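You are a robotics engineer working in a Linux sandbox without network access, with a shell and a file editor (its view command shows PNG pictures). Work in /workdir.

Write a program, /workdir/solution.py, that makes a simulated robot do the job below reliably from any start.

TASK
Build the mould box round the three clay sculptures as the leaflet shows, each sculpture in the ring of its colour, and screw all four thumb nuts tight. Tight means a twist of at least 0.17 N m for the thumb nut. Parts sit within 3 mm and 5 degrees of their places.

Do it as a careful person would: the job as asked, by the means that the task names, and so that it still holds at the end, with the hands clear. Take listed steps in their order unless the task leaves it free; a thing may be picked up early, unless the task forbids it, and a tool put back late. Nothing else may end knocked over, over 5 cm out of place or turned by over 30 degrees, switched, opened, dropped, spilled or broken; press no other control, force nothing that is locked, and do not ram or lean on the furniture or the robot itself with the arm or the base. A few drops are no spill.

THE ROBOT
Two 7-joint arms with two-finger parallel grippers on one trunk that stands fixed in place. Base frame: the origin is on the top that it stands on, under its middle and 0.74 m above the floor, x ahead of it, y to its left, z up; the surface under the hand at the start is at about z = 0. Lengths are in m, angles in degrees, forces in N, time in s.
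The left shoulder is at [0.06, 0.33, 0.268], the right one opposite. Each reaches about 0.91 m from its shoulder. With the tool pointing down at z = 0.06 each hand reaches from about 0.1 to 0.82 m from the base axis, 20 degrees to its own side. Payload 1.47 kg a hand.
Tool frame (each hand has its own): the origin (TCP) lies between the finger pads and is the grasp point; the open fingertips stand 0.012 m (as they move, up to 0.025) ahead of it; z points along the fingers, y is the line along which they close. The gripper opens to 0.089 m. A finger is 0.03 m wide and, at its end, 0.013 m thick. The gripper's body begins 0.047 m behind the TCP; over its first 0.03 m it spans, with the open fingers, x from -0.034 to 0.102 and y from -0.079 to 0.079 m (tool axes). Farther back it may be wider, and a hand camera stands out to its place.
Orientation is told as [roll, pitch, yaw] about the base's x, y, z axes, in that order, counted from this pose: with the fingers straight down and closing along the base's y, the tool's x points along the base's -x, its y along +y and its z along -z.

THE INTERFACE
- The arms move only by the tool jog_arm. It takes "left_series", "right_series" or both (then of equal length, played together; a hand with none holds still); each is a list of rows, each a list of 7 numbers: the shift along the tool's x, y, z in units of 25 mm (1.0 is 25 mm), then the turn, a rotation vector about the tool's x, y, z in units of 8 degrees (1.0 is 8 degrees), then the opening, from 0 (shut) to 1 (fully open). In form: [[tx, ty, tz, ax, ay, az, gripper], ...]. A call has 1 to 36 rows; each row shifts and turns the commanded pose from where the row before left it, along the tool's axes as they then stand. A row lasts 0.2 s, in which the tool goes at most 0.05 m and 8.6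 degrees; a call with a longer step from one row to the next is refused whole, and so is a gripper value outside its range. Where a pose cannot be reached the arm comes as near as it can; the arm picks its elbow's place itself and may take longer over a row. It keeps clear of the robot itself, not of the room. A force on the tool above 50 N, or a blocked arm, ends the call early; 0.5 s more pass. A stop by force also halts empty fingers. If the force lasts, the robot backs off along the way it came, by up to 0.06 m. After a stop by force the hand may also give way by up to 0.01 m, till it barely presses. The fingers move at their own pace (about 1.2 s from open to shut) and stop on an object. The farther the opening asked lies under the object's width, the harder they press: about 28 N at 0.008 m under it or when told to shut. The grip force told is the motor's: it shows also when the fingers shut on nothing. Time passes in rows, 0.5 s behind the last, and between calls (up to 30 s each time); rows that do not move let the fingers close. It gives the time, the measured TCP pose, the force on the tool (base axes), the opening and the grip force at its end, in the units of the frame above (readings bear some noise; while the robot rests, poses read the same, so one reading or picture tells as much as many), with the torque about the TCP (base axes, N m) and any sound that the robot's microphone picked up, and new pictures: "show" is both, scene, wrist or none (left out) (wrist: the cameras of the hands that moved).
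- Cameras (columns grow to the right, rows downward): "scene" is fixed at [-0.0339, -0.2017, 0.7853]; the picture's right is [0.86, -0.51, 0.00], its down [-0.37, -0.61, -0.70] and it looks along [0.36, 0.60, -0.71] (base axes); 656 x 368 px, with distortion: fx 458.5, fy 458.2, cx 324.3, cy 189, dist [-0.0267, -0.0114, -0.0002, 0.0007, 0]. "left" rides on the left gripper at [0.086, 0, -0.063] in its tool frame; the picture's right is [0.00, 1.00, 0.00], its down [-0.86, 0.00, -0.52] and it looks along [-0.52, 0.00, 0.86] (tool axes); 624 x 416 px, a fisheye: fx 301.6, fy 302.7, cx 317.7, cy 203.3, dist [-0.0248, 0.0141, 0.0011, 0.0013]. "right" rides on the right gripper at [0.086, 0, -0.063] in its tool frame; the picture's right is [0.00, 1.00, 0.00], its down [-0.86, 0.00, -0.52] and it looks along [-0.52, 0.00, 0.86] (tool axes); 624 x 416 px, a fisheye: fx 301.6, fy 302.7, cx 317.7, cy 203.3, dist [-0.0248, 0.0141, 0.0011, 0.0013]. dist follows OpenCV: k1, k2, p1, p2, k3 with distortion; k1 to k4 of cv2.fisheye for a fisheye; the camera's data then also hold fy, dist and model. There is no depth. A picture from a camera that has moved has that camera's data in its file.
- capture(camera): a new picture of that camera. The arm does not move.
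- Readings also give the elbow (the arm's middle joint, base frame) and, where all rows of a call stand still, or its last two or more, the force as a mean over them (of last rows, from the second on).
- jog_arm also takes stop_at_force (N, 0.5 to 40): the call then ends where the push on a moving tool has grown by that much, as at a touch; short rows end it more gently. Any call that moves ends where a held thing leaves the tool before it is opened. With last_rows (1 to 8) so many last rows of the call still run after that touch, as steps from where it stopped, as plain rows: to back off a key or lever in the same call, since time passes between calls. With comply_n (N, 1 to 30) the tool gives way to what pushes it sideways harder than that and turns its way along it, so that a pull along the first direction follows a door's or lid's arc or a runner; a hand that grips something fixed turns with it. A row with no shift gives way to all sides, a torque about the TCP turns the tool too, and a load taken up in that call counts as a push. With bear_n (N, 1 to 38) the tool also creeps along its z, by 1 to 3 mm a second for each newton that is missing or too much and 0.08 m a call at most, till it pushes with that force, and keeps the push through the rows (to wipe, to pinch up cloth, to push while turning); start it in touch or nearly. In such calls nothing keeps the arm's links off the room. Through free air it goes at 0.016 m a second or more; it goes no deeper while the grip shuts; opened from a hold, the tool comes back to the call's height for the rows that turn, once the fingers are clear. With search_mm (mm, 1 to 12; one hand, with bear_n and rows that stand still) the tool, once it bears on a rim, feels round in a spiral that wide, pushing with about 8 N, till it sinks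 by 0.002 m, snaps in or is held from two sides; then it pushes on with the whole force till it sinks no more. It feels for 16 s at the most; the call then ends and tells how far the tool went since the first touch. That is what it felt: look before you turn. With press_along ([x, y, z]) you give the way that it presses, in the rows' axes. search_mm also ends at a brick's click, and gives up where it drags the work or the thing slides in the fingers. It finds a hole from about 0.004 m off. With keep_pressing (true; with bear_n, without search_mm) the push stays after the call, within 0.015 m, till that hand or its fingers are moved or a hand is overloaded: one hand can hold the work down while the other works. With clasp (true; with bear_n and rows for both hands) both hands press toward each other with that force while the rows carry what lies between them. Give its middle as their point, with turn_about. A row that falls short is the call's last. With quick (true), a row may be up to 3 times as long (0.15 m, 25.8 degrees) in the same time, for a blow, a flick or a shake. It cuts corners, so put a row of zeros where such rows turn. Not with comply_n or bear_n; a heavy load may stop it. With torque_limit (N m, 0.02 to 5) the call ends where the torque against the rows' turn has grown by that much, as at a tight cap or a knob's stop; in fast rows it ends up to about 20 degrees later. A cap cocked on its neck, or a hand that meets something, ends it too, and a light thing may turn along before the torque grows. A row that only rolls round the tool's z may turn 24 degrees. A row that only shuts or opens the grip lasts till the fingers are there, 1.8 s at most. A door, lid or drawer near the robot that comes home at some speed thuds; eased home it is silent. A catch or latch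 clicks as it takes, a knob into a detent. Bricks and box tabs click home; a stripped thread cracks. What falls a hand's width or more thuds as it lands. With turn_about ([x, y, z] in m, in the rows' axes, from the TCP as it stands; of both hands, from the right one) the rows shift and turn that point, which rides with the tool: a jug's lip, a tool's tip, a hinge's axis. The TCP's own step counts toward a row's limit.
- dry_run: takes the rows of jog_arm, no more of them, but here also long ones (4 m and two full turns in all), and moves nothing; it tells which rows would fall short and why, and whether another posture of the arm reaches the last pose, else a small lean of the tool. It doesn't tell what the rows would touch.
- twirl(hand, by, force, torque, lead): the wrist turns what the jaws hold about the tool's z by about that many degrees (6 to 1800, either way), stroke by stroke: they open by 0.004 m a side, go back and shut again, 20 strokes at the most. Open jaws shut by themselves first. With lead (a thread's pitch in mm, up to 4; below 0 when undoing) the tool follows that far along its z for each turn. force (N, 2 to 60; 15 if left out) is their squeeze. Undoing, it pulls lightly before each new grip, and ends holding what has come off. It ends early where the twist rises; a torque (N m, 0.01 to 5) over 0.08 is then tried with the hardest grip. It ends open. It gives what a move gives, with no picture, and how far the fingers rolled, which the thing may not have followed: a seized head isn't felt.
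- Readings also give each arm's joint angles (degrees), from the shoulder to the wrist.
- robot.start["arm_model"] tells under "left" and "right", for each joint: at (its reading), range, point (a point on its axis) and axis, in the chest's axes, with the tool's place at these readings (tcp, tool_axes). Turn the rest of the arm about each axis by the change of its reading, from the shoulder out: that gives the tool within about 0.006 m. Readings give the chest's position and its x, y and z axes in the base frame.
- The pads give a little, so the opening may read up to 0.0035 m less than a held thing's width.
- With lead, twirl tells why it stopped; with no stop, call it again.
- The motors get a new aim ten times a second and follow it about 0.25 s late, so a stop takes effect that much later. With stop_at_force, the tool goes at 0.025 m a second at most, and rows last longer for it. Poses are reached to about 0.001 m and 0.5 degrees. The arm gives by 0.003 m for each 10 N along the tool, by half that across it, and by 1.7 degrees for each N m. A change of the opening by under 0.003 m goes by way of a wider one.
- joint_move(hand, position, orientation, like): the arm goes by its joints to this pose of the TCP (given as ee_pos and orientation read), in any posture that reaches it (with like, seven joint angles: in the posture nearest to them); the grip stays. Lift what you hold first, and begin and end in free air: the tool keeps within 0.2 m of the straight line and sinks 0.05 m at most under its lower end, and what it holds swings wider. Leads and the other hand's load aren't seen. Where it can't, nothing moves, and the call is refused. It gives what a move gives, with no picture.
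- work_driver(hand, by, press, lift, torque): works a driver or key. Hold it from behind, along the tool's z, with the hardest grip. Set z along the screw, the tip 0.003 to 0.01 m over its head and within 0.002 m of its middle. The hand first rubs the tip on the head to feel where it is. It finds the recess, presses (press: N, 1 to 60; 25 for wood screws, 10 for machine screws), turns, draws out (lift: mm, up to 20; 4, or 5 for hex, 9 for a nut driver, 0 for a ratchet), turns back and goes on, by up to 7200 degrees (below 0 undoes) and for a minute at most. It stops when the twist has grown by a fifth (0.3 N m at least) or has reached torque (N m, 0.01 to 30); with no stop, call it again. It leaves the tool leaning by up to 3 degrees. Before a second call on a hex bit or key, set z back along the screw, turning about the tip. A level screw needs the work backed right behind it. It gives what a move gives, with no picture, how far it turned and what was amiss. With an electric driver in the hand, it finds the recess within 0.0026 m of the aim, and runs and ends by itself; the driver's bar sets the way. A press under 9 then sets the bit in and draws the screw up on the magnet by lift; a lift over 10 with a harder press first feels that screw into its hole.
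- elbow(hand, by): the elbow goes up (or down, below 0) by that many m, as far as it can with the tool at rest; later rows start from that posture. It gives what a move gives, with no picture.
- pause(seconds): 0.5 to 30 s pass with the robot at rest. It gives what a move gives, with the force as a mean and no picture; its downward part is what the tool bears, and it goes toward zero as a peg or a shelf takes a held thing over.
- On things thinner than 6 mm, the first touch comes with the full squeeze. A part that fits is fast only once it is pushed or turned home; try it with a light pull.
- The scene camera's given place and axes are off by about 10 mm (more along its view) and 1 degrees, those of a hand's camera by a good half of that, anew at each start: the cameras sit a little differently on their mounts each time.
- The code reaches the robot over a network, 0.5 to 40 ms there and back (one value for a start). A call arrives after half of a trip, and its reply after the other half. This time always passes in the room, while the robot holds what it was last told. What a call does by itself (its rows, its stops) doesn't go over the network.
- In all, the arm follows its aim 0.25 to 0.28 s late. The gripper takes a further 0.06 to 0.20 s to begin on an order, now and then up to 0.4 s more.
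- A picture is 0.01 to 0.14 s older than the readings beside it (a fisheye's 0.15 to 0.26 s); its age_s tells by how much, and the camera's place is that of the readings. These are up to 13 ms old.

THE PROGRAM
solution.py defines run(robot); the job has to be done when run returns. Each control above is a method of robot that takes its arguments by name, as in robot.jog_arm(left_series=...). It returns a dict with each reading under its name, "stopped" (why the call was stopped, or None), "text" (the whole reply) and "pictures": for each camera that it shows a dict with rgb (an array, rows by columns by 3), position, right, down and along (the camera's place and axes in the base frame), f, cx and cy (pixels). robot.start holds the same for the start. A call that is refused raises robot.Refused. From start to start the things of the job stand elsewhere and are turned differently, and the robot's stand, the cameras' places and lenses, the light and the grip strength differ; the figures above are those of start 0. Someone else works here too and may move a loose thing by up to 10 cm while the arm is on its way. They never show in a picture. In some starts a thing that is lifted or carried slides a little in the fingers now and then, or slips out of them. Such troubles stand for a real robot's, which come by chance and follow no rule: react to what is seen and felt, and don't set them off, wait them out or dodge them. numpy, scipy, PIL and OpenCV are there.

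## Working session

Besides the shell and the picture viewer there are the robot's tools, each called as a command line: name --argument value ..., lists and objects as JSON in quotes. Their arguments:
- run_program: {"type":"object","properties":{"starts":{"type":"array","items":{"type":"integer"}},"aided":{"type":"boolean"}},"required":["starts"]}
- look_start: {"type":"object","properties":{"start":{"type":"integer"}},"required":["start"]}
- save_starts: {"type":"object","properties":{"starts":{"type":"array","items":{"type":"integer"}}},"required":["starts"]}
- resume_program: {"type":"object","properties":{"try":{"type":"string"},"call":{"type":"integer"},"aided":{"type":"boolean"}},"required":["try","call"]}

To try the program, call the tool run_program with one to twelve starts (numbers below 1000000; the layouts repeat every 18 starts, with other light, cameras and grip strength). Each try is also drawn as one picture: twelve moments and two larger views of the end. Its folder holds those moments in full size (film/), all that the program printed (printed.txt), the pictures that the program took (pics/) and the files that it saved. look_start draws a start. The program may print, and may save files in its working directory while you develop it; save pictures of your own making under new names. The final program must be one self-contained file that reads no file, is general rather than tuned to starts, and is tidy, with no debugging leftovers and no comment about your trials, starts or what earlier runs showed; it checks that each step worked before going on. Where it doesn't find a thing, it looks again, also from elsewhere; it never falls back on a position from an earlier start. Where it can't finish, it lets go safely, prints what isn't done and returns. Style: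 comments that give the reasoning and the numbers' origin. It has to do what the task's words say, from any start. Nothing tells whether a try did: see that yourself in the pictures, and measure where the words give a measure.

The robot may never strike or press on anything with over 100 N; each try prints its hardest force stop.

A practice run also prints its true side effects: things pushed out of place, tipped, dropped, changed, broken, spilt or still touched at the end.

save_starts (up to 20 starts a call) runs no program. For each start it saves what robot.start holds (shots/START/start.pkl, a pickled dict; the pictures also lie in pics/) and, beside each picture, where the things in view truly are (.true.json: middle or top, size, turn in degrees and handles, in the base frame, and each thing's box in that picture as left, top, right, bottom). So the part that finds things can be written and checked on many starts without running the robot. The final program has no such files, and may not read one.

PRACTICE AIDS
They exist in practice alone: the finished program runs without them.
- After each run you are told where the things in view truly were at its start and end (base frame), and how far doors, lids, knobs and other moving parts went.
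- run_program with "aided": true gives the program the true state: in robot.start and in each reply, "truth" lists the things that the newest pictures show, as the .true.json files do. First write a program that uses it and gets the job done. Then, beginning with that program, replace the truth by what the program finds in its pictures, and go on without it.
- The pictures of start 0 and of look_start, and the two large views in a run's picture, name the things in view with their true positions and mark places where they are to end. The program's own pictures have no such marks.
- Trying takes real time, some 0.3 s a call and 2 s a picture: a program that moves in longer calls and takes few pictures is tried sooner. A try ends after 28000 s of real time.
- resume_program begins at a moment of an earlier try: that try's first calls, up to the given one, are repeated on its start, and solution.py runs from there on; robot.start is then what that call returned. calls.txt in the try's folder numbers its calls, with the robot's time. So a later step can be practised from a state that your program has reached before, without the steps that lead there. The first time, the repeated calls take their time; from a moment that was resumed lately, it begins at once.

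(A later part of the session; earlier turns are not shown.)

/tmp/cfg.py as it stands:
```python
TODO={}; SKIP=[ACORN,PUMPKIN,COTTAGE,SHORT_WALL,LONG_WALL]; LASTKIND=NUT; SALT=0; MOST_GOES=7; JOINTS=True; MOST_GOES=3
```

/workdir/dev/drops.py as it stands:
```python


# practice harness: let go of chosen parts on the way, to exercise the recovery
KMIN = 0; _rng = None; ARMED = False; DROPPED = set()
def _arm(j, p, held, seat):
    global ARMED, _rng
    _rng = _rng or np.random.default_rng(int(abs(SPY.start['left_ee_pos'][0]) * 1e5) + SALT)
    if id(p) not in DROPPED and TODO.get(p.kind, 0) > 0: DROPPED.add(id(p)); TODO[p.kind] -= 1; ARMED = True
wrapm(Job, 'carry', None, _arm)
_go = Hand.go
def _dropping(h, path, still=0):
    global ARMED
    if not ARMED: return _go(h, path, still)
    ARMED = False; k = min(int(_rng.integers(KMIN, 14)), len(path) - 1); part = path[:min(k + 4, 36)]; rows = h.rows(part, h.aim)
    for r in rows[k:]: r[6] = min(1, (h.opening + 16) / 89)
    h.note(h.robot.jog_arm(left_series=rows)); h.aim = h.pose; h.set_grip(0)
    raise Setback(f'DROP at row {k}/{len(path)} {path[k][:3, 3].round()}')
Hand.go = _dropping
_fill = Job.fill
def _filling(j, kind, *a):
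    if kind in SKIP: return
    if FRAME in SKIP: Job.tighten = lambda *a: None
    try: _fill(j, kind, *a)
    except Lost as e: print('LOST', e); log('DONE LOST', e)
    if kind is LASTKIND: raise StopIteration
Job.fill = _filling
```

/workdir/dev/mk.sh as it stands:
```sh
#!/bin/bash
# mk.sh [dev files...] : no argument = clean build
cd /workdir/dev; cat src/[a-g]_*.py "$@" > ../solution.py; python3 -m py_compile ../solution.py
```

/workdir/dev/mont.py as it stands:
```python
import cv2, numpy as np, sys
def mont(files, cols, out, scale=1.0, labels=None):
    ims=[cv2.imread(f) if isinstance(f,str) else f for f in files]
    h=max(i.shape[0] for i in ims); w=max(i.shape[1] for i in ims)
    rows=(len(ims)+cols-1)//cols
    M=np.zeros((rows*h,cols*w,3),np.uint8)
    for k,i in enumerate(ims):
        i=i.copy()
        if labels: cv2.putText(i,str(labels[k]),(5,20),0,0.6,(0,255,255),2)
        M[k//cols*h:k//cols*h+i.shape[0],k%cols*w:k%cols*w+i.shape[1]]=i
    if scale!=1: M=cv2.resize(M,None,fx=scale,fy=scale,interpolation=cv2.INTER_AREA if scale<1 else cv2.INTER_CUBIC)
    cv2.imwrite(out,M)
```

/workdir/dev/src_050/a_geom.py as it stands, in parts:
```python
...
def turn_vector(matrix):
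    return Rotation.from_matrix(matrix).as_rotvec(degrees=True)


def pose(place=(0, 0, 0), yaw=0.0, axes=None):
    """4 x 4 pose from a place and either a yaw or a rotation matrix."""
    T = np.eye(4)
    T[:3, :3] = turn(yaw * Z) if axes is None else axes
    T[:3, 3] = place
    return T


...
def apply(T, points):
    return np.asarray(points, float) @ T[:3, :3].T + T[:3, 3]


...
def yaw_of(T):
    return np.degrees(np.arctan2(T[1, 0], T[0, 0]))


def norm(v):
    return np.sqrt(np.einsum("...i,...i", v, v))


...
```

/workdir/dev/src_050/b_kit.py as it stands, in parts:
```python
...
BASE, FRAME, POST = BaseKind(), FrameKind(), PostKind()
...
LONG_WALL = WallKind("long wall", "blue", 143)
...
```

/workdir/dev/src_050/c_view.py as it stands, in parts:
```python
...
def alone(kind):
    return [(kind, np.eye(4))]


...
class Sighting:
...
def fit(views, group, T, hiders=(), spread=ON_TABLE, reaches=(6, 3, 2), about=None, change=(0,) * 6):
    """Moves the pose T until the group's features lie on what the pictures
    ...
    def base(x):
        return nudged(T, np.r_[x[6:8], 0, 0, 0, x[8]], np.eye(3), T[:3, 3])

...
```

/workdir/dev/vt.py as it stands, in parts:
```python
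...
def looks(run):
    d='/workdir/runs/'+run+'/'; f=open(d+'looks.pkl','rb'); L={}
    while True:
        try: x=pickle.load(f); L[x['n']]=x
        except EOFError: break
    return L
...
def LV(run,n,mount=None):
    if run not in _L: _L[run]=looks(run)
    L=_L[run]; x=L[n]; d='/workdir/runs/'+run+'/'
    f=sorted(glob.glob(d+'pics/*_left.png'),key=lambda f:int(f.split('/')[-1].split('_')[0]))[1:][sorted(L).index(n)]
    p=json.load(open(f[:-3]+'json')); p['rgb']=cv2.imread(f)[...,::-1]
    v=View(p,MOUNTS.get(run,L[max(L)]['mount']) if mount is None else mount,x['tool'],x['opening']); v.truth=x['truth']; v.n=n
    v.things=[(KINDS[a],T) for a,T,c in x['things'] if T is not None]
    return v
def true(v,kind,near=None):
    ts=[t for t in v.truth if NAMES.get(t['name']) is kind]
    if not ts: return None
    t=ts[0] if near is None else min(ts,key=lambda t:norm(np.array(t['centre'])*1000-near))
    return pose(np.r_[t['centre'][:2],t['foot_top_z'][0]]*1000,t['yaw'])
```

```bash
cd /workdir/dev; for r in ../runs/049_* ../runs/050_*; do echo $r $(ls -l --time-style=+%T $r/pics | awk 'NR>1{print $6}' | sort | sed -n '1p;$p') $(stat -c %y $r/film.png | cut -c12-19); done; nproc; cat res.py rs.sh; cat src/e_*.py
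```

```text
../runs/049_start103 00:00:00 00:00:00 00:00:00
../runs/049_start104 00:00:00 00:00:00 00:00:00
../runs/049_start113 00:00:00 00:00:00 00:00:00
../runs/050_start119 00:00:00 00:00:00 00:00:00
../runs/050_start124 00:00:00 00:00:00 00:00:00
../runs/050_start125 00:00:00 00:00:00 00:00:00
../runs/050_start126 00:00:00 00:00:00 00:00:00
../runs/050_start127 00:00:00 00:00:00 00:00:00
../runs/050_start128 00:00:00 00:00:00 00:00:00
../runs/050_start129 00:00:00 00:00:00 00:00:00
../runs/050_start130 00:00:00 00:00:00 00:00:00
../runs/050_start131 00:00:00 00:00:00 00:00:00
../runs/050_start132 00:00:00 00:00:00 00:00:00
../runs/050_start133 00:00:00 00:00:00 00:00:00
../runs/050_start134 00:00:00 00:00:00 00:00:00
2
# res.py run call : writes /tmp/state.py that restores the scene as of the first look after that call
from vt import *
import sys
run,n=sys.argv[1],int(sys.argv[2]); L=looks(run); x=L[min(m for m in L if m>=n)]
rd=pickle.load(open(f'/workdir/shots/{int(run.split("start")[1])%18}/start.pkl','rb'))
th=[(a,None if T is None else T.tolist(),c) for a,T,c in x['things']]
open('/tmp/state.py','w').write(f'''
_STATE={th!r}; _MOUNT={x['mount'].tolist()!r}; _TCP={x['tool'][:3,3].tolist()!r}
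_RD={ {k:(rd[k].tolist() if hasattr(rd[k],'tolist') else rd[k]) for k in ('arm_model','chest position')}!r}
'''+'''
_init=Job.__init__
def _init2(j,robot):
    robot.start={**_RD,**robot.start}; _init(j,robot)
Job.__init__=_init2
def _prep(j):
    sc=j.scene; j.hand.mount=np.array(_MOUNT)
    for t,(name,T,c) in zip(sc.things,_STATE):
        t.carrier=t.offset=None
        if T is None: t.last_seen=np.array(_TCP)*(1,1,0)
        elif c is None: t.put(np.array(T))
    for level in (0,1):
        for t,(name,T,c) in zip(sc.things,_STATE):
            if T is not None and c and (c=='clamp frame')==level: t.put(np.array(T),[u for u in sc.things if u.kind.name==c][0])
    j.hand.set_grip(60); j.park(); sc.survey(j.overview(0))
Job.prepare=_prep
_fill2=Job.fill
def _fill3(j,kind,carrier,places,lead):
    done=[t for t in j.scene.of_kind(kind) if t.carrier is carrier]
    places=[T for T in places if all(norm(apply(T,kind.middle)-apply(t.offset,kind.middle))>10 for t in done)]
    of=j.scene.of_kind; j.scene.of_kind=lambda k:[t for t in of(k) if t not in done]
    try: _fill2(j,kind,carrier,places,lead)
    finally: del j.scene.of_kind
Job.fill=_fill3
''')
#!/bin/bash
# rs.sh run call "TODO" "SKIP" LAST SALT [extra]
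cd /workdir/dev; python3 res.py $1 $2; echo "TODO={$3}; SKIP=[$4]; LASTKIND=$5; SALT=${6:-0}; MOST_GOES=7; $7" > /tmp/cfg.py; ./mk.sh spy.py drops.py /tmp/cfg.py /tmp/state.py


# ---------------------------------------------------------------- planning a grasp

# A place for a part, on a carrier or on the table. It first meets a peg, rod,
# groove or hole `lead` above it; a seat in mid-air has no lead. If the part won't
# stay as it is put, `settled` is where it will.
Seat = collections.namedtuple("Seat", "carrier offset lead cost settled", defaults=[0, None])


def place_of(item):
    """Pose in the base frame of a Thing or a Seat."""
    return item.offset if item.carrier is None else place_of(item.carrier) @ item.offset


class Room:
    """How high things stand on the table, as a map seen from above. The hand
    comes and goes vertically, so being above the map is being clear."""

    CELL, ORIGIN, SHAPE = 2.0, np.array([-250.0, -650]), (520, 860)
    MARGINS = (2, 6, 12, 22)
    FINGER_COSTS = (np.inf, 4, 1, 0, 0)      # by the number of margins kept
    BODY_COSTS = (np.inf, 18, 7, 2.5, 0)
    CLUTTER = 80.0                           # things that are not ours may stand this high
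    BERTH = 125.0                            # the upright hand's radius, with room to spare

    def __init__(self, points, strange, backdrop, wrist):
        grid = self.ORIGIN + self.CELL * np.moveaxis(np.indices(self.SHAPE), 0, -1)
        self.strange = np.zeros(self.SHAPE, np.uint8)
        self.strange[self.cells(strange)] = 1
        self.strange = cv2.dilate(self.strange, np.ones((9, 9), np.uint8))
        self.heights, self.wrist = np.float32(backdrop(grid)), wrist
        np.maximum.at(self.heights, self.cells(points), points[:, 2])
        self.heights = cv2.morphologyEx(self.heights, cv2.MORPH_CLOSE, np.ones((3, 3), np.uint8))
        # Away from the kit there may be walls and furniture, so that counts as high.
        hull = cv2.convexHull(np.int32(self.cells(points)[::-1]).T.copy())
        outside = cv2.fillConvexPoly(np.ones(self.SHAPE, np.uint8), hull, 0)
        self.away = cv2.distanceTransform(outside, cv2.DIST_L2, 3) * self.CELL > self.BERTH
        self.grown = []
        for margin in self.MARGINS:
            size = 2 * int(margin / self.CELL) + 1
            disc = cv2.getStructuringElement(cv2.MORPH_ELLIPSE, (size, size))
            self.grown.append(cv2.dilate(np.where(self.away, 300, self.heights), disc) + margin / 4)
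        self.known = {}

    def cells(self, points):
        index = np.round((points[:, :2] - self.ORIGIN) / self.CELL).astype(int)
        return tuple(np.clip(index, 0, np.array(self.SHAPE) - 1).T)

    def height(self, points):
        return self.heights[self.cells(points)]

    def margins_kept(self, points):
        cells = self.cells(points)
        return sum(bool((points[:, 2] >= heights[cells]).all()) for heights in self.grown)

    def tightness(self, tool, grasp):
        """The cost of having the hand at this pose; infinite if it would touch."""
        key = (np.round(tool, 2) + 0.0).tobytes(), grasp.width, grasp.opening
            fingers = apply(tool, finger_points(grasp.opening, grasp.width))
            body, wrist = apply(tool, HAND_POINTS) - 6 * Z, self.wrist(tool)
            if wrist[2] < 220:
                body = np.vstack([body, wrist + WRIST_POINTS])
            if run_up(tool).any():
                fingers, body = (np.vstack([points, points + run_up(tool)]) for points in (fingers, body))
            low = body[body[:, 2] < self.CLUTTER]
            self.known[key] = (self.FINGER_COSTS[self.margins_kept(fingers)]
                               + self.BODY_COSTS[self.margins_kept(body)]
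                               + np.max((self.CLUTTER - low[:, 2]) * (1 + 24 * self.strange[self.cells(low)]),
                                        initial=0) / 24)


def in_gripper(points, grasp, margin, play):
    """Whether any of the points (in the tool frame) is within `margin` of the
    hand's body, or in the way of the fingers as they close till `play` is left."""
    boxes = [np.add(box, [[-margin], [margin]]) for box in HAND_BODY + [HAND_CAMERA]]
    boxes += finger_boxes(grasp.opening, grasp.width + 2 * play)
    return any(((points > low) & (points < high)).all(1).any() for low, high in boxes)


def fouls(kind, grasp, T):
    """Whether the part at T would itself be in the way of the gripper, as that comes or closes."""
    points, entry = kind.surface[::3], T @ grasp.entry
    coming = [apply(inverse(shifted(entry, by)) @ T, points)
              for by in (0 * Z, run_up(entry) + 10 * Z, run_up(entry) + 40 * Z)]
    return (in_gripper(apply(inverse(grasp.tool), points), grasp, 5, 2)
            or in_gripper(np.vstack(coming), grasp, 5, (grasp.opening - grasp.width) / 2 - 2))


def clashes(tool, grasp, other_tool, other_grasp):
    """Whether a hand that comes from above would get within some 8 mm of the other."""
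    points = apply(tool, np.vstack([HAND_POINTS, finger_points(grasp.opening, grasp.width)]))
    swept = np.vstack([points + shift for shift in [*8 * directions(8), 30 * Z, 60 * Z]])
    return in_gripper(apply(inverse(other_tool), swept), other_grasp, 0, 0)


def transfers(hand, room, kind, grasps, start, seats):
    """Yields (cost, grasp, seat) for taking a part from `start` to one of the
    seats in one of the grasps, the easiest first."""
    picks = start @ np.array([grasp.entry for grasp in grasps]).reshape(-1, 4, 4)
    strains = hand.strain(picks)
    usable = [i for i in np.flatnonzero(np.isfinite(strains))
              if len(seats) < 100 or np.isfinite(room.tightness(picks[i], grasps[i]))]
    if not (usable and seats):
        return
    grasps, picks = [grasps[i] for i in usable], picks[usable]
    places = np.array([place_of(seat) for seat in seats])[:, None] @ np.array([grasp.tool for grasp in grasps])
    turning = 1 - np.sum(places[..., :3, 0] * picks[..., :3, 0], -1)
    costs = (strains[usable] + hand.strain(places) + turning / 3
             + [grasp.cost for grasp in grasps] + [[seat.cost] for seat in seats])
    # Clearance is the dear part, so it is only worked out as far as needed.
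    waiting = []
    for t, g in zip(*np.unravel_index(np.argsort(costs, axis=None), costs.shape)):
        while waiting and waiting[0][0] <= costs[t, g]:
            cost, best_g, best_t = heapq.heappop(waiting)
            yield cost, grasps[best_g], seats[best_t]
        if np.isinf(costs[t, g]):
            break
        cost = costs[t, g] + room.tightness(picks[g], grasps[g])
        if np.isfinite(cost):
            cost += room.tightness(places[t, g], grasps[g])
        if np.isfinite(cost) and not fouls(kind, grasps[g], start):
            heapq.heappush(waiting, (cost, g, t))
    for cost, g, t in sorted(waiting):
        yield cost, grasps[g], seats[t]


def shoves(hand, room, kind, T):
    """Ways of getting a part that lies at T into the open with the shut fingertips, the
    best first, as (tool pose, shift, whether they bear on its top or push it from behind)."""
    points, shut, found = apply(T, kind.surface[::3]), Grasp(None, 0, 0), []
    middle, tips, grasps = points.mean(0), circle(20, 0, 12), kind.grasps_at(T)
    top, face_up = points[:, 2].max(), T[:3, 1] * np.sign(T[2, 1])
    lying = isinstance(kind, WallKind) and face_up[2] > 0.8
    crowding = cv2.GaussianBlur(np.clip(room.grown[3], 60 * room.strange, 90), (0, 0), 30 / room.CELL)

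    def after(shift):
        """A wall that lies over the edge of something ends flat, on top of that or beside it."""
        if not lying:
            return shifted(T, shift)
        floor = min(room.height(middle + shift + tips / 2).min(), top - 5)
        tilt = yaw_and_lean(pointing(-face_up))[1]
        return nudged(T, np.r_[shift[:2], floor + 2.5 - middle[2], -tilt], np.eye(3), middle)

    def snags(end):
        """The share of it that would meet something on the way, or end off the bare table."""
        last, play = apply(end, kind.surface[::3]), 5 if lying else 2
        meets = max(np.mean(now[:, 2] + play < room.height(now)) for now in np.linspace(points, last, 12))
        return meets + room.strange[room.cells(last)].mean() / 20

    def merit(shift):
        there = after(shift)
        grip = next(transfers(hand, room, kind, grasps, there, [Seat(None, shifted(there, 200 * Z), 0)]), [60])
        hemmed = 0 if lying and grip[0] < 60 else crowding[room.cells(points + shift)].mean() / 2
        return min(grip[0], 60) + hemmed + norm(shift) / 20

    def starts(shift):
        """Where the fingertips may begin. A push is surer than friction on the top,
        except against a flat wall's edge, which is too low for them."""
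        way = unit(shift)
        along, beside = (points - middle) @ way, (points - middle) @ np.cross(Z, way)
        for side in range(-30, 31, 10):
            band = np.abs(beside - side) < 10
            if band.any():
                spot = middle + (along[band].min() - 20) * way + side * np.cross(Z, way)
                low = max(room.height(spot + share * shift + 0.75 * tips).max() for share in np.linspace(0, 1, 8)) + 2
                face = points[band & (along < along[band].min() + 6), 2]
                for rank, z in enumerate(np.arange(max(low, face.min()), face.max() - 2, 8)[:4]):
                    yield (*spot[:2], z), abs(side) / 3 + rank + 20 * (face.max() < low + 5), False
        if lying:
            # Drawn from ahead of its middle, it follows without turning; downhill the fingertips only slide.
            for back in (14, 26, 38) if way @ face_up < 0.1 else ():
                spot = middle + (along[np.abs(beside) < 4].max() - back) * way
                yield (*spot[:2], points[norm((points - spot)[:, :2]) < 20, 2].max() + 2), back / 6, True
        else:
            crest = points[points[:, 2] > top - 4]
            for spot in crest[::len(crest) // 12 + 1]:
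                yield (*(spot + 6 * way)[:2], top + 2), 10 + abs(np.cross(way, spot - middle)[2]) / 3, True

    # Its own axes are among the ways, as it may lie along the edge of something.
    level = [unit(axis * (1, 1, 0)) for axis in T[:3, :3].T if abs(axis[2]) < 0.7]
    shifts = [length * way for way in [*circle(1, 0), *level, *-np.array(level)] for length in (25, 45, 70, 105)]
    shifts = [shift for shift in shifts if snags(after(shift)) < snags(T) + 0.01]
    for rank, shift in sorted(((merit(shift), shift) for shift in shifts), key=lambda pair: pair[0]):
        if len(found) > 50:
            break
        options = []
        for (spot, cost, on_top), yaw in itertools.product(starts(shift), range(0, 360, 90)):
            tool = hand_pose(spot + fingertip(0) * Z, np.degrees(np.arctan2(shift[1], shift[0])) + yaw)
            cost += rank + hand.strain(tool) + max(
                room.tightness(shifted(tool, share * shift), shut) for share in (0, 0.33, 0.67, 1))
            if np.isfinite(cost) and not in_gripper(apply(inverse(tool), points - 2 * Z), shut, 3, 0):
                options.append((cost, tool, shift + 5 * unit(shift), on_top))
        for on_top in (False, True):
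            found += sorted((option for option in options if option[3] == on_top), key=lambda option: option[0])[:1]
    return [option[1:] for option in sorted(found, key=lambda option: option[0])]
```

```bash
cd /workdir/dev; grep -n "^def \|^class \|    def " src/c_*.py src/f_*.py; sed -n '/^def fit(/,/^def fit_held/p' src/c_*.py; sed -n '/    def refit/,/    def find/p;/    def room/,/^$/p;/    def others/,/^$/p;/    def floor/,/^$/p' src/f_*.py
```

```text
src/c_view.py:5:def ramp(value, low, high):
src/c_view.py:29:class View:
src/c_view.py:32:    def __init__(self, picture, mount, tool, opening):
src/c_view.py:43:    def remount(self, mount):
src/c_view.py:48:    def project(self, points):
src/c_view.py:56:    def pixel_size(self, point):
src/c_view.py:60:    def sample(image, uv):
src/c_view.py:68:    def cover(self, mask, points, grow):
src/c_view.py:75:    def open(self):
src/c_view.py:85:    def clear(self, points, hiders=()):
src/c_view.py:98:    def chroma(self):
src/c_view.py:116:    def colour(self, name):
src/c_view.py:121:    def measure(self, cue, points, outward, reach):
src/c_view.py:175:def alone(kind):
src/c_view.py:179:def nudged(T, change, axes, pivot):
src/c_view.py:185:class Sighting:
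src/c_view.py:188:    def __init__(self, view, group, T, hiders, reach):
src/c_view.py:217:    def misses(self, T):
src/c_view.py:222:def robust_solve(misses, weights, x, spread, scale):
src/c_view.py:235:def fit(views, group, T, hiders=(), spread=ON_TABLE, reaches=(6, 3, 2), about=None, change=(0,) * 6):
src/c_view.py:246:        def misses(change):
src/c_view.py:260:def best_of(fits, doubt=lambda T: 0):
src/c_view.py:266:def calibrate(views, T):
src/c_view.py:269:    def mount(x):
src/c_view.py:272:    def base(x):
src/c_view.py:275:    def misses(x):
src/c_view.py:294:class Table:
src/c_view.py:300:    def __init__(self, views):
src/c_view.py:303:    def layer(self, colour, z, masks=None):
src/c_view.py:313:    def search(self, group, most=4):
src/c_view.py:343:    def lumps(self, kind, known):
src/c_view.py:366:def outline_score(views, kind, T):
src/c_view.py:379:def fits_anyhow(views, kind, middle, floor, known):
src/c_view.py:384:    def placed(T):
src/c_view.py:389:    def likeliest(trials, count, spread):
src/c_view.py:408:def fit_held(view, kind, T, hiders):
src/c_view.py:421:    def doubt(P):
src/f_scene.py:8:def table_seats(kind, T, spots, cost=0):
src/f_scene.py:14:def air_seats(kind, T):
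src/f_scene.py:22:def short_of(seats, others, lift, cost):
src/f_scene.py:28:class Thing:
src/f_scene.py:32:    def __init__(self, kind, carrier=None, offset=None):
src/f_scene.py:37:    def known(self):
src/f_scene.py:41:    def whereabouts(self):
src/f_scene.py:45:    def put(self, T, carrier=None):
src/f_scene.py:50:    def lose(self):
src/f_scene.py:54:class Scene:
src/f_scene.py:57:    def __init__(self, columns, wrist):
src/f_scene.py:66:    def of_kind(self, kind):
src/f_scene.py:69:    def group(self, thing):
src/f_scene.py:72:    def others(self, *these):
src/f_scene.py:77:    def room(self, *parts):
src/f_scene.py:83:    def floor(self):
src/f_scene.py:88:    def backdrop(self, points):
src/f_scene.py:97:    def refit(self, views, thing, hiders=()):
src/f_scene.py:109:    def find(self, views, thing):
src/f_scene.py:120:    def survey(self, views):
src/f_scene.py:138:    def racked(self, part):
src/f_scene.py:142:    def leaning_poses(self, part):
src/f_scene.py:151:    def hunt(self, views, part):
src/f_scene.py:156:        def doubt(T):
src/f_scene.py:182:    def free_spots(self, part, room):
src/f_scene.py:195:    def holders(self, part):
src/f_scene.py:206:    def rests(self, part, spots):
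def fit(views, group, T, hiders=(), spread=ON_TABLE, reaches=(6, 3, 2), about=None, change=(0,) * 6):
    """Moves the pose T until the group's features lie on what the pictures
    show. `about` is the frame in which the spreads hold, `change` a first guess."""
    about = pose(apply(T, group[0][0].middle)) if about is None else about
    moved = functools.partial(nudged, T, axes=about[:3, :3], pivot=about[:3, 3])
    for reach in reaches:
        sightings = [Sighting(view, group, moved(np.array(change)), hiders, reach) for view in views]
        visible = sum(s.visible for s in sightings)
        if sum(len(s.own) for s in sightings) < 12:
            return Fit(T, 0.0, visible)

        def misses(change):
            return np.concatenate([s.misses(moved(change)) for s in sightings])

        change = robust_solve(misses, np.concatenate([s.weights for s in sightings]), change, spread, reach / 4)
    agree = [np.abs(s.misses(moved(change))) < 1.2 for s in sightings]
    # A wrong pose can look right from one side, so most pictures have to agree;
    # and there are steps of brightness everywhere, so the colours have to agree too.
    shares = [these.sum() / s.visible for these, s in zip(agree, sightings) if s.visible >= 20]
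    coloured = sum(these[s.by_colour].sum() + 1 for these, s in zip(agree, sightings))
    support = min(sum(these.sum() for these in agree) / visible, statistics.median_low(shares or [1]),
                  coloured / sum(s.coloured + 1 for s in sightings) + 0.15)
    return Fit(moved(change), support, visible)


def best_of(fits, doubt=lambda T: 0):
    """The best supported fit; one seen at only a few points counts for less."""
    return max(fits, key=lambda f: f.support * f.points / (f.points + 20) - doubt(f.pose),
               default=Fit(np.eye(4), 0.0, 0))


def calibrate(views, T):
    """Finds how the camera really sits on the hand, together with the base's
    pose, from pictures taken with the hand turned different ways."""
    def mount(x):
        return pose(x[:3], axes=turn(x[3:6]))

    def base(x):
        return nudged(T, np.r_[x[6:8], 0, 0, 0, x[8]], np.eye(3), T[:3, 3])

    def misses(x):
        for view in views:
            view.remount(mount(x))
        return np.concatenate([s.misses(base(x)) for s in sightings])

    # At first each picture is off in its own way, so each gets its own fit.
    group = alone(BASE)
    firsts = [fit([view], group, T, spread=(10, 10, 10, 1, 1, 3), reaches=(16, 10, 6, 3)) for view in views]
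    sightings = [Sighting(view, group, first.pose, (), 2) for view, first in zip(views, firsts) if first.support > 0.5]
    if len(sightings) < 3:
        return np.eye(4), Fit(T, 0.0, 0)
    x = np.zeros(9)
    for scale in (8, 1, 0.5):
        x = robust_solve(misses, 0.1, x, (8, 8, 8, 1, 1, 1, 20, 20, 10), scale)
        misses(x)
        sightings = [Sighting(view, group, base(x), (), 3) for view in views]
    return mount(x), fit(views, group, base(x), reaches=(2,))


class Table:
    """The pictures laid over a grid of the table, at any height."""

    CELL = 3.0
    SPOTS = np.moveaxis(np.mgrid[-105:645:CELL, -450:900:CELL, 0:1], 0, -1)[:, :, 0]

    def __init__(self, views):
        self.views = views

    def layer(self, colour, z, masks=None):
        """How much of the colour the pictures agree on at each spot. Only what
        really is at this height falls on the same spot in all of them."""
        total, count = 0, 0
        for view, mask in zip(self.views, masks or [view.open for view in self.views]):
            uv = view.project(self.SPOTS + z * Z)
            seen = view.sample(mask, uv)
            total, count = total + seen * view.sample(view.colour(colour), uv), count + seen
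        return np.float32(total / np.maximum(count, min(2, len(self.views))))

    def search(self, group, most=4):
        """Upright poses at which each member's outline from above has its
        colour inside and not outside, best first."""
        members = [(kind, offset) for kind, offset in group if kind.colour]
        marks = collections.defaultdict(list)
        for kind, offset in members:
            on, out = kind.outline(1e5 * Z, 3)
            key = kind.colour, round(np.median(apply(offset, on)[:, 2]))
            for gap, weight in ((-2.5, 1), (6, -0.8)):
                marks[key].append(np.c_[apply(offset, on + gap * out), np.full(len(on), weight / len(on))])
        layers = [(np.vstack(parts), fft.rfft2(self.layer(*key))) for key, parts in marks.items()]
        shape = self.SPOTS.shape[:2]
        best, best_yaw = np.zeros(shape), np.zeros(shape)
        for yaw in range(0, (group[0][0].period or 1) if len(group) == 1 else 360, 3):
            spectrum = 0
            for points, layer in layers:
                stencil = np.zeros(shape, np.float32)
                cells = np.round(apply(pose(yaw=yaw), points[:, :3])[:, :2] / self.CELL).astype(int)
                np.add.at(stencil, tuple(-cells.T), points[:, 3] / len(members))
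                spectrum = spectrum + layer * fft.rfft2(stencil)
            score = fft.irfft2(spectrum, shape)
            best_yaw[score > best] = yaw
            best = np.maximum(best, score)
        poses = []
        while len(poses) < most and best.max() > 0.15:
            cell = np.unravel_index(best.argmax(), shape)
            poses.append(pose(self.SPOTS[cell], best_yaw[cell]))
            best[norm(self.SPOTS - self.SPOTS[cell]) < 20] = 0
        return poses

    def lumps(self, kind, known):
        """Middles of the lumps of this kind's colour, at any height, that none
        of the `known` (kind, pose) accounts for."""
        masks = [view.open.copy() for view in self.views]
        for (view, mask), (other, where) in itertools.product(zip(self.views, masks), known):
            if other.colour == kind.colour:
                view.cover(mask, apply(where, other.surface[::9]), 2)
        heights = np.arange(2, 130, 4)
        solid = np.array([self.layer(kind.colour, z, masks) for z in heights]) > 0.45
        # Pictures in which something else is in the way have no say.
        level, row, column = np.nonzero(solid)
        points = self.SPOTS[row, column] + heights[level, None] * Z
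        total, count = np.zeros(len(points)), np.zeros(len(points))
        for view, mask in zip(self.views, masks):
            uv = view.project(points)
            seen = view.clear(points, known) * view.sample(mask, uv)
            total, count = total + seen * view.sample(view.colour(kind.colour), uv), count + seen
        solid[level, row, column] = total > 0.75 * np.maximum(count, 2)
        labels = ndimage.label(solid, np.ones((3, 3, 3)))[0][level, row, column]
        sizes = np.bincount(labels, minlength=1)
        return [points[labels == i].mean(0) for i in np.flatnonzero(sizes >= kind.size / 3) if i]


def outline_score(views, kind, T):
    """How well the outline has the kind's colour inside and another outside."""
    scores = []
    for view in views:
        on, out = kind.outline(apply(inverse(T), view.eye), kind.size / 10)
        inner, outer = (view.project(apply(T, on + gap * out)) for gap in (-2, 2 + kind.size / 30))
        colour = view.colour(kind.colour)
        match = view.sample(colour, inner) * (1 - 0.8 * view.sample(colour, outer))
        scores.append(match[view.sample(view.open, inner) > 0.99])
    scores = np.concatenate(scores)
    return scores.sum() / (len(scores) + 10)


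def fits_anyhow(views, kind, middle, floor, known):
    """Likely poses of a part that lies anyhow round `middle`, on something about
    `floor` high. Every attitude is tried, and the likeliest are fitted."""
    near = sorted(views, key=lambda view: -view.clear(middle + circle(15, 0), known).sum() / norm(view.eye - middle))

    def placed(T):
        """A trial in this attitude, and the same set down on the floor."""
        T = shifted(T, middle - apply(T, kind.middle))
        return T, shifted(T, (floor - apply(T, kind.surface[::5])[:, 2].min()) * Z)

    def likeliest(trials, count, spread):
        trials = sorted(trials, key=lambda T: -outline_score(near[:3], kind, T))[:count]
        fits = [fit(near[:4], alone(kind), T, known, spread, (12, 8, 5, 3)) for T in trials]
        return sorted(fits, key=lambda f: -f.support)

    trials = []
    for axis, yaw in itertools.product([*directions(60), *circle(1, 0, 18)], range(0, kind.period or 1, 15)):
        T, resting = placed(pointing(axis) @ pose(yaw=yaw))
        trials += [T, resting] if abs(resting[2, 3] - T[2, 3]) < 20 else [T]
    turns = [A @ B for A in kind.alike for B in (np.eye(4), half_turn(X, kind.middle[2]))]
    fits = [fit(views, alone(kind), f.pose @ A, known, ANYHOW, (4, 3, 2))
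            for f in likeliest(trials, 16, ANYHOW)[:3] for A in turns]
    for tilt in kind.tilts:
        yaws = range(0, 360 if tilt % 180 else 1, 20)
        best = likeliest([placed(pose(yaw=yaw) @ pose(axes=turn(tilt * X)))[1] for yaw in yaws], 18, ON_TABLE)[0]
        fits.append(fit(views, alone(kind), best.pose, known, ON_TABLE, (4, 3, 2)))
    return fits


def fit_held(view, kind, T, hiders):
    def others(self, *these):
        """(kind, pose) of what is known, without these things and their riders."""
        return self.columns + [(t.kind, place_of(t)) for t in self.things
                               if t.known and t not in these and t.carrier not in these]

    def room(self, *parts):
        """The room for handling these parts, whose own spots count as within the kit."""
        things = [apply(T, kind.surface) for kind, T in self.others(*parts)]
        spots = [apply(place_of(part), part.kind.surface) * (1, 1, 0) for part in parts if part.known]
        return Room(np.vstack(things + spots), self.strange, self.backdrop, self.wrist)

    def floor(self):
        """A height at which everything on the table is cleared with room to spare."""
        tops = [apply(T, kind.surface[::5])[:, 2].max() for kind, T in self.others() if kind is not COLUMN]
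        return max([ROD_TOP] + tops) + 16

    def refit(self, views, thing, hiders=()):
        """Sharpens the pose of a thing that is about where it was, with the help of what
        rides on it or else without. Returns whether it is there, or None if out of sight."""
        group, hiders = self.group(thing), self.others(thing) + list(hiders)
        riders = [(kind, place_of(thing) @ offset) for kind, offset in group[1:]]
        for group, hiders in [(group, hiders), (group[:1], hiders + riders)][:len(group)]:
            found = fit(views, group, place_of(thing), hiders, (3, 3, 0, 0, 0, 1.5), (10, 5, 3, 2))
            if found.points >= 20 and found.support >= GOOD_SUPPORT:
                thing.put(found.pose, thing.carrier)
                return True
        return None if found.points < 20 else False

    def find(self, views, thing):
```

```bash
cd /workdir/dev; cat vt.py; sed -n '/^class Sighting/,/^def fit(/p' src/c_*.py; sed -n '/^class View/,/^def alone/p' src/c_*.py; grep -n "ON_TABLE =\|GOOD_SUPPORT =" src/*
```

```text
import pickle,json,glob,time
for f in sorted(glob.glob('/workdir/dev/src/*.py')): exec(compile(open(f).read(),f,'exec'))
from mont import mont
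np.set_printoptions(suppress=True,precision=2,linewidth=200)
def mk(cal): return pose(cal[:3],axes=turn(cal[3:6]))
def V(f,mount=np.eye(4)):
    d=pickle.load(open(f,'rb')); v=View(d['pic'],mount,pose(d['p']*1000,axes=d['R']),d['w']*1000); v.truth=d.get('truth'); return v
def draw(v,items,scale=2,crop=None):
    im=cv2.resize(np.clip(255*(v.rgb[...,::-1]/255)**0.75,0,255).astype(np.uint8),None,fx=scale,fy=scale,interpolation=cv2.INTER_CUBIC)
    for group,T,*bl in items:
        hid=bl[0] if bl else []
        for kind,off in group:
            W=T@off
            for cue,pts,out in kind.features(apply(inverse(W),v.eye),3*v.pixel_size(W[:3,3])):
                P=apply(W,pts); c=v.clear(P,list(hid)+[(k,T@o) for k,o in group if o is not off])
                if not c.any(): continue
                seen,across,found=v.measure(cue,P[c],out[c]@W[:3,:3].T,2.5); uv=v.project(P[c]); r=abs(((uv-seen)*across).sum(1))
                for p,f,rr in zip(uv,found,r):
                    cv2.circle(im,tuple(((p+.5)*scale-.5).round().astype(int)),1,(0,255,0) if f and rr<1.2 else (0,200,255) if f else (0,0,255),-1)
    if crop is not None:
        c=((v.project(np.array(crop[0],float))+.5)*scale).astype(int); h=crop[1]*scale; im=np.pad(im,((h,h),(h,h),(0,0)))[max(c[1],0):max(c[1],0)+2*h,max(c[0],0):max(c[0],0)+2*h]
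    return np.ascontiguousarray(im[::-1,::-1])
NAMES={'mould box base':BASE,'clay cottage':COTTAGE,'clay pumpkin':PUMPKIN,'clay acorn':ACORN,'corner post':POST,'short wall':SHORT_WALL,'long wall':LONG_WALL,'clamp frame':FRAME,'pouring funnel':FUNNEL,'depth pin':PIN,'thumb nut':NUT}
KINDS={k.name:k for k in list(NAMES.values())+[TRAY,RACK,TRESTLE]}
def looks(run):
    d='/workdir/runs/'+run+'/'; f=open(d+'looks.pkl','rb'); L={}
    while True:
        try: x=pickle.load(f); L[x['n']]=x
        except EOFError: break
    return L
_L={}
import os
MOUNTS=pickle.load(open('/workdir/dev/mounts.pkl','rb')) if os.path.exists('/workdir/dev/mounts.pkl') else {}
def LV(run,n,mount=None):
    if run not in _L: _L[run]=looks(run)
    L=_L[run]; x=L[n]; d='/workdir/runs/'+run+'/'
    f=sorted(glob.glob(d+'pics/*_left.png'),key=lambda f:int(f.split('/')[-1].split('_')[0]))[1:][sorted(L).index(n)]
    p=json.load(open(f[:-3]+'json')); p['rgb']=cv2.imread(f)[...,::-1]
    v=View(p,MOUNTS.get(run,L[max(L)]['mount']) if mount is None else mount,x['tool'],x['opening']); v.truth=x['truth']; v.n=n
    v.things=[(KINDS[a],T) for a,T,c in x['things'] if T is not None]
    return v
def true(v,kind,near=None):
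    ts=[t for t in v.truth if NAMES.get(t['name']) is kind]
    if not ts: return None
    t=ts[0] if near is None else min(ts,key=lambda t:norm(np.array(t['centre'])*1000-near))
    return pose(np.r_[t['centre'][:2],t['foot_top_z'][0]]*1000,t['yaw'])
class Sighting:
    """Where one picture shows the features of a group that is about at T."""

    def __init__(self, view, group, T, hiders, reach):
        placed = [(kind, T @ offset) for kind, offset in group]
        own, seen, across, by_colour = [np.zeros((0, 3))], [np.zeros((0, 2))], [np.zeros((0, 2))], []
        self.view, self.visible, self.coloured = view, 0, 0
        # Close up, the parts' own roughness (0.55 mm) is more than a pixel.
        self.grain = max(1, 0.55 / view.pixel_size(apply(T, group[0][0].middle)))
        for i, (kind, where) in enumerate(placed):
            features = kind.features(apply(inverse(where), view.eye), 3 * view.pixel_size(where[:3, 3]))
            features = [feature for feature in features if len(feature[1])]
            if not features:
                continue
            cues = np.concatenate([[cue] * len(points) for cue, points, _ in features])
            points = apply(where, np.vstack([feature[1] for feature in features]))
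            outward = np.vstack([feature[2] for feature in features]) @ where[:3, :3].T
            clear = view.clear(points, [*hiders, *placed[:i], *placed[i + 1:]])
            self.visible += clear.sum()
            for cue in np.unique(cues[clear]):
                these = clear & (cues == cue)
                uv, way, found = view.measure(cue, points[these], outward[these], reach * self.grain)
                own.append(apply(inverse(T), points[these][found]))
                seen.append(uv[found])
                across.append(way[found])
                by_colour += [cue in COLOURS] * found.sum()
                self.coloured += (cue in COLOURS) * these.sum()
        self.own, self.seen, self.across = map(np.concatenate, (own, seen, across))
        self.by_colour = np.array(by_colour, bool)
        # The points of one thing share a bias of about 0.3 grains, so they count for 12 at most.
        self.weights = np.full(len(self.own), min(1, 12 * len(group) / (len(self.own) + 1e-9)))

    def misses(self, T):
        """How many grains each feature would be off with the group at T."""
        return np.sum((self.view.project(apply(T, self.own)) - self.seen) * self.across, axis=1) / self.grain


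def robust_solve(misses, weights, x, spread, scale):
    """Gauss-Newton from x with Cauchy weights and a Gaussian prior round zero."""
    x, spread = np.array(x, float), np.array(spread, float)
    free = np.flatnonzero(spread)
    prior = 1 / spread[free] ** 2
    for _ in range(6 if len(free) else 0):
        r = misses(x)
        J = np.array([(misses(x + 0.01 * np.eye(len(x))[i]) - r) / 0.01 for i in free]).T
        w = weights / (1 + (r / scale) ** 2)
        x[free] -= np.linalg.solve(J.T @ (J * w[:, None]) + np.diag(prior), J.T @ (w * r) + prior * x[free])
    return x


def fit(views, group, T, hiders=(), spread=ON_TABLE, reaches=(6, 3, 2), about=None, change=(0,) * 6):
class View:
    """One picture of a hand camera, with the hand as it stood."""

    def __init__(self, picture, mount, tool, opening):
        self.rgb = picture["rgb"].astype(np.float32)
        u, _, vt = np.linalg.svd(np.array([picture[k] for k in ("right", "down", "along")]).T)
        self.given = pose(np.array(picture["position"]) * 1000, axes=u @ vt)
        self.focal = np.array([picture["f"], picture["fy"]])
        self.centre = np.array([picture["cx"], picture["cy"]])
        self.lens = np.array(picture["dist"])
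        self.tool, self.opening = tool, opening
        self.remount(mount)
        self.maps = {}

    def remount(self, mount):
        """Applies the correction for how the camera really sits on the hand."""
        self.camera = self.given @ mount
        self.eye = self.camera[:3, 3]

    def project(self, points):
        q = (points - self.eye) @ self.camera[:3, :3]
        r = np.hypot(q[..., 0], q[..., 1]) + 1e-9
        t = np.arctan2(r, q[..., 2])
        t2, k = t * t, self.lens
        bent = t * (1 + t2 * (k[0] + t2 * (k[1] + t2 * (k[2] + t2 * k[3]))))
        return q[..., :2] * (bent / r)[..., None] * self.focal + self.centre

    def pixel_size(self, point):
        return norm(point - self.eye) / self.focal[0]

    @staticmethod
    def sample(image, uv):
        """Image values at any array of pixel places; 0 outside the picture."""
        flat = uv.reshape(-1, 2).astype(np.float32)
        padded = np.zeros((len(flat) // 1024 + 1, 1024, 2), np.float32)
        padded.reshape(-1, 2)[:len(flat)] = flat
        values = cv2.remap(image, padded, None, cv2.INTER_LINEAR)
        return values.reshape(-1, *image.shape[2:])[:len(flat)].reshape(uv.shape[:-1] + image.shape[2:])

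    def cover(self, mask, points, grow):
        """Blanks in `mask` what the convex body round the points covers."""
        hull = cv2.convexHull(np.int32(np.round(self.project(points))))
        cv2.fillConvexPoly(mask, hull, 0)
        cv2.polylines(mask, [hull], True, 0, 2 * grow + 1)

    def open(self):
        """1 where the picture shows the room, 0 at its rim and on the fingers."""
        mask = np.zeros(self.rgb.shape[:2], np.float32)
        # The fisheye's black corners begin 330 px from the middle.
        cv2.circle(mask, np.int32(self.centre).tolist(), 315, 1, -1)
        mask[:4] = mask[-4:] = mask[:, :4] = mask[:, -4:] = 0
        for box in finger_boxes(self.opening):
            self.cover(mask, apply(self.tool, box_surface(box, 10)), 2)
        return mask

    def clear(self, points, hiders=()):
        """Which points are in plain sight and not behind a (kind, pose) hider."""
        free = self.sample(self.open, self.project(points)) > 0.99
        # Stop 3 mm short, so that a thing is not hidden by what it rests on.
        ends = points + 3 * unit(self.eye - points)
        for kind, where in hiders:
            back = inverse(where)
            eye, own = apply(back, self.eye), apply(back, ends)
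            for box in kind.blocks:
                free &= ~crosses(box, eye, own, 1.0)
        return free

    def chroma(self):
        """a, b and v of COLOURS. The table's colour is the commonest pale one
        where the table must be; it lies near (0.02, -0.1) in every light."""
        logs = np.log(cv2.GaussianBlur(self.rgb, (0, 0), 0.6) + 1)
        spots = np.mgrid[0:520:8, -700:800:8, 0:1].reshape(3, -1).T.astype(float)
        seen = self.sample(logs, self.project(spots[self.clear(spots)]))
        tint = seen[:, ::2] - seen[:, 1:2]
        pale = (norm(tint - (0.02, -0.1)) < 0.17) & (seen[:, 1] > np.log(70))
        white, level = np.array([0.02, -0.1]), np.log(140)
        if pale.sum() > 30:
            tint, levels = tint[pale], seen[pale, 1]
            trial = tint[::len(tint) // 200 + 1]
            white = trial[(norm(trial[:, None] - tint) < 0.025).sum(1).argmax()]
            near = norm(tint - white) < 0.03
            white, level = tint[near].mean(0), np.median(levels[near])
        red, green, blue = np.moveaxis(logs, -1, 0)
        return red - green - white[0], blue - green - white[1], red - level - white[0]

    def colour(self, name):
        if name not in self.maps:
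            self.maps[name] = COLOURS[name](*self.chroma).astype(np.float32)
        return self.maps[name]

    def measure(self, cue, points, outward, reach):
        """Looks up to `reach` px to both sides of each point for its cue.
        Returns where it is, the direction looked along, and whether found."""
        uv = self.project(points)
        across = unit(self.project(points + 0.2 * outward) - uv)
        s = np.arange(-reach - 8, reach + 8.01, 0.5)
        line = uv[:, None] + s[:, None] * across[:, None]
        rgb = self.sample(self.rgb, line)
        rows, near = np.arange(len(uv)), np.abs(s) <= reach
        slope = np.gradient(rgb, axis=1)
        if cue == "ring":
            # A thin line that is darker than the steel in blue.
            blue = rgb[..., 2]
            beside = np.minimum(np.roll(blue, 7, 1), np.roll(blue, -7, 1))
            fine = 1 - blue / (beside + 1)
            score, least = fine, 0.1
        elif cue == "rod":
            # Two steps one rod's width apart, of whatever shade.
            half = (ROD_RADIUS / self.pixel_size(points) * 2)[:, None]
            index = np.arange(len(s), dtype=np.float32)
            steps = norm(slope).astype(np.float32)
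            sides = [self.sample(steps, np.stack(np.broadcast_arrays(index + h, rows[:, None]), -1))
                     for h in (-half, half)]
            score = fine = np.sqrt(sides[0] * sides[1])
            least = 2.0
        elif cue == "step":
            score = fine = norm(slope)
            least = 2.0
        else:
            share = self.sample(self.colour(cue), line)
            score = sum(np.roll(share, k, 1) - np.roll(share, -k, 1) for k in range(2, 6)) / 4
            least = 0.35
        best = np.argmax(np.where(near, score * (1 - 0.3 * np.abs(s) / reach), -9), axis=1)
        if cue in COLOURS:
            # The colour's limit is biased by blur; the steepest change is not.
            change = unit(rgb[rows, best + 5] - rgb[rows, best - 5])
            fine = np.sum(slope * change[:, None], axis=-1)
        fine = np.where(np.abs(s - s[best, None]) <= 2, fine, 0)
        weight = np.maximum(fine - 0.55 * fine.max(1, keepdims=True), 0) + 1e-9 * (s == s[best, None])
        offset = (weight * s).sum(1) / weight.sum(1)
        return uv + offset[:, None] * across, across, score[rows, best] > least


# ---------------------------------------------------------------- finding things
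# A group is a list of (kind, pose within the group) that moves as one.

# Spreads (mm along, degrees about the base's axes) that a fit may use.
ON_TABLE = (20, 20, 0, 0, 0, 20)
ANYHOW = (20, 20, 20, 20, 20, 20)

# `support` is the share of the visible points that agree with the pose.
Fit = collections.namedtuple("Fit", "pose support points")


def alone(kind):
src/c_view.py:168:ON_TABLE = (20, 20, 0, 0, 0, 20)
src/f_scene.py:5:GOOD_SUPPORT = 0.45        # right fits agree at 0.55 or more, wrong ones at under 0.4
```

```bash
cd /workdir/dev; cat > t33.py <<'E'
from vt import *
res=[]
for run in ('031_start61','031_start64','031_start67','028_start27','028_start35','033_start65','033_start69','033_start70'):
    L=looks(run); ns=sorted(L)
    def on(x,name): return sum(1 for a,T,c in x['things'] if a==name and c=='base')
    good=[n for n in ns if on(L[n],'long wall')>=1 and on(L[n],'clamp frame')==0]
    for n in good:
        v=LV(run,n); base=[T for k,T in v.things if k is BASE][0]
        tb=[t for t in v.truth if 'base' in t['name']]
        if not tb or any('frame' in t['name'] and t['centre'][2]>.05 for t in v.truth): continue
        hid=[(k,T) for k,T in v.things]+[(LONG_WALL,base@pose((0,y,14))) for y in (-52,52)]
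        for k,T in v.things:
            if k is not POST: continue
            t=true(v,POST,T[:3,3])
            if t is None or norm((t-T)[:2,3])>4: continue
            want=(yaw_of(t)-yaw_of(T)+45)%90-45
            f=fit([v],alone(POST),T,[(a,B) for a,B in hid if B is not T],(1,1,0,0,0,6),(4,3,2))
            got=turn_vector(f.pose[:3,:3]@T[:3,:3].T)[2]
            top=apply(T,np.array([0,0,80.])) if T[2,2]>0 else T[:3,3]; d=v.eye-top
            res.append((norm(d),np.degrees(np.arctan2(norm(d[:2]),d[2])),want,got,f.support,f.points))
R=np.array(res); np.save('/tmp/R.npy',R)
for lo,hi in ((0,130),(130,160),(160,200),(200,260),(260,500)):
    m=(R[:,0]>lo)&(R[:,0]<hi)&(R[:,5]>20)&(R[:,4]>.45); e=R[m,3]-R[m,2]
    print(lo,hi,m.sum(),((R[:,0]>lo)&(R[:,0]<hi)).sum(),'rms',np.sqrt(np.mean(e**2)).round(2),'max',np.abs(e).max(initial=0).round(1))
print(R[(abs(R[:,2])>2.5)&(R[:,5]>20)].round(1))
E
time python3 t33.py
```

```text
0 130 21 23 rms 0.38 max 0.9
130 160 19 20 rms 0.85 max 2.0
160 200 12 20 rms 0.72 max 1.3
200 260 87 100 rms 1.18 max 4.0
260 500 126 232 rms 2.17 max 6.4
[[123.    5.7   3.5   2.6   0.9 139. ]
 [140.1  28.9   3.5   2.9   0.8 133. ]
 [251.   69.3   3.6   2.1   0.7  30. ]
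 [229.2  56.6  -4.5  -3.2   1.   53. ]
 [271.9  41.   -4.5  -3.6   0.9  81. ]
 [262.1  38.6  -4.5  -1.6   0.6  39. ]
 [126.9   5.3  -3.7  -3.6   0.7 137. ]
 [145.6  30.1  -3.7  -2.1   0.6 130. ]
 [206.6   8.6  -3.1  -3.    0.9  96. ]
 [264.5  39.4   2.9   3.    0.9  37. ]
 [227.1  26.2  -3.1  -2.8   0.8  92. ]
 [281.9  43.7   2.9   3.1   0.9  54. ]
 [161.4  38.6  -3.2  -3.    0.8 114. ]
 [231.8  57.    2.8   4.    0.9  55. ]
 [129.3  14.3  -3.2  -3.7   0.9 123. ]
 [164.7  42.   -3.   -1.9   0.9 115. ]
 [218.9  55.5  -3.   -0.7   0.9  78. ]
 [203.5  21.5  -2.9  -0.4   0.8  97. ]
 [190.2   5.1  -2.9  -1.6   0.8 109. ]
 [124.5   5.6  -3.5  -3.5   0.9  60. ]
 [139.1  27.3  -3.5  -1.6   0.7 133. ]
 [238.1  68.   -3.5  -1.4   0.9  23. ]
 [204.9  11.7  -3.5  -3.1   0.9  94. ]
 [229.3  29.2  -3.5  -3.4   0.9  98. ]
 [166.7  42.2  -3.5  -3.    0.9 114. ]
 [206.9  53.3  -5.5  -1.5   0.9  85. ]
 [129.1  19.1  -3.5  -3.2   0.9 118. ]
 [215.5  55.5  -5.5  -4.9   0.9  65. ]
 [340.4  74.8  -3.6   0.9   0.7  46. ]
 [124.    2.3   3.    2.8   0.9  60. ]
 [203.3  52.5  -5.   -3.9   0.9 105. ]
 [144.4  30.    3.    2.3   0.8 118. ]
 [217.2  54.9  -5.   -5.    0.8  59. ]
 [325.1  40.3   3.    2.1   0.9  63. ]
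 [440.1  55.7  -5.   -4.8   0.9  44. ]
 [378.   49.1  -5.   -1.1   0.8  49. ]
 [475.1  58.4  -5.    1.3   1.   24. ]
 [264.4  61.    3.    0.2   0.7  74. ]
 [281.5  62.8   3.    2.    0.8  86. ]
 [228.1  55.8   3.    1.7   0.8 105. ]
 [264.8  69.8   3.1  -0.2   0.8  40. ]
 [326.3  40.1   3.1   1.2   0.8  64. ]
 [440.9  55.5  -4.9  -4.8   0.8  50. ]
 [381.3  49.2  -4.9  -1.6   0.7  48. ]
 [474.2  58.5  -4.9   1.5   1.   26. ]
 [215.3  53.6   3.    1.9   0.8  97. ]
 [269.6  61.3   3.    2.3   0.8  95. ]
 [409.5  71.6  -5.   -1.6   0.9  34. ]
 [255.7  59.8   3.    1.3   0.8  53. ]
 [380.9  70.2  -5.   -1.2   0.9  64. ]
 [323.1  40.4   3.    1.4   0.8  64. ]
 [438.3  55.9  -5.   -4.4   0.8  50. ]
 [378.5  49.   -5.   -1.8   0.7  49. ]
 [474.8  58.3  -5.    0.7   1.   24. ]
 [235.9  57.9   2.9   2.7   0.9 103. ]
 [376.8  70.5  -5.1  -1.1   0.9  49. ]
 [273.5  62.9   2.9   2.    0.9  88. ]
 [410.2  72.3  -5.1  -1.9   1.   32. ]
 [236.7  58.2   2.9   2.5   0.9 103. ]
 [326.6  40.7   2.9   1.1   0.9  64. ]
 [442.3  56.   -5.1  -4.2   0.8  49. ]
 [380.1  48.8  -5.1  -2.2   0.7  49. ]
 [474.9  57.6  -5.1   0.2   1.   25. ]
 [248.4  59.3   3.    0.7   0.8  59. ]
 [261.4  61.1   3.    2.1   0.9  97. ]
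 [207.3  52.4   3.    2.4   0.9 111. ]
 [458.9  71.    3.1   3.4   0.7  27. ]
 [448.3  70.7   3.1   3.8   0.7  37. ]
 [308.8  61.3  -4.9  -0.    0.1  66. ]
 [474.1  58.5  -4.9   1.3   1.   25. ]
 [377.4  49.1  -4.9  -1.3   0.7  49. ]
 [324.3  40.2   3.1   0.9   0.8  64. ]
 [439.   55.6  -4.9  -4.8   0.8  48. ]
 [225.1  55.8  -5.1  -3.5   0.8  57. ]
 [279.2  62.6  -5.1  -0.6   0.7  68. ]
 [388.6  70.9   2.9   4.1   0.5  29. ]
 [263.3  61.1  -5.1  -3.    0.8  57. ]
 [413.6  62.9   2.9   1.5   0.6  70. ]
 [389.6  60.9   2.9  -0.2   0.8  74. ]
 [416.4  61.7   2.9   1.1   0.6  71. ]
 [390.6  59.7   2.9   1.4   0.7  74. ]
 [384.6  72.6   2.9   0.5   0.6  34. ]
 [267.7  40.7   2.9   1.9   0.8  96. ]
 [313.   49.6  -5.1  -1.7   0.8  64. ]
 [229.6  27.1   2.9   2.    0.8 102. ]
 [280.6  43.2  -5.1  -4.1   0.8  59. ]
 [228.7  57.1  -5.   -3.2   0.9  62. ]
 [205.9  52.9   6.    5.6   0.9  87. ]
 [265.5  62.5  -5.   -1.7   0.6  67. ]
 [214.1  55.    6.    3.2   0.7  39. ]
 [157.7  41.7   4.7   4.    0.9 135. ]
 [196.5  53.2  -3.3  -2.1   0.9 106. ]
 [123.7  17.5   4.7   4.1   0.8  85. ]
 [207.9  55.4  -3.3  -3.5   0.9  66. ]
 [221.3  19.2   4.6   3.7   0.9  80. ]
 [322.3  49.6  -3.4   0.4   0.8  63. ]
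 [208.5   4.5   4.6   3.9   0.8  81. ]
 [289.7  44.2  -3.4  -3.2   0.9  58. ]
 [236.2  57.   -3.5  -2.5   0.8  62. ]
 [276.4  62.3  -3.5   0.1   0.9  66. ]]
real	0m7.696s
user	0m7.361s
sys	0m0.327s
```

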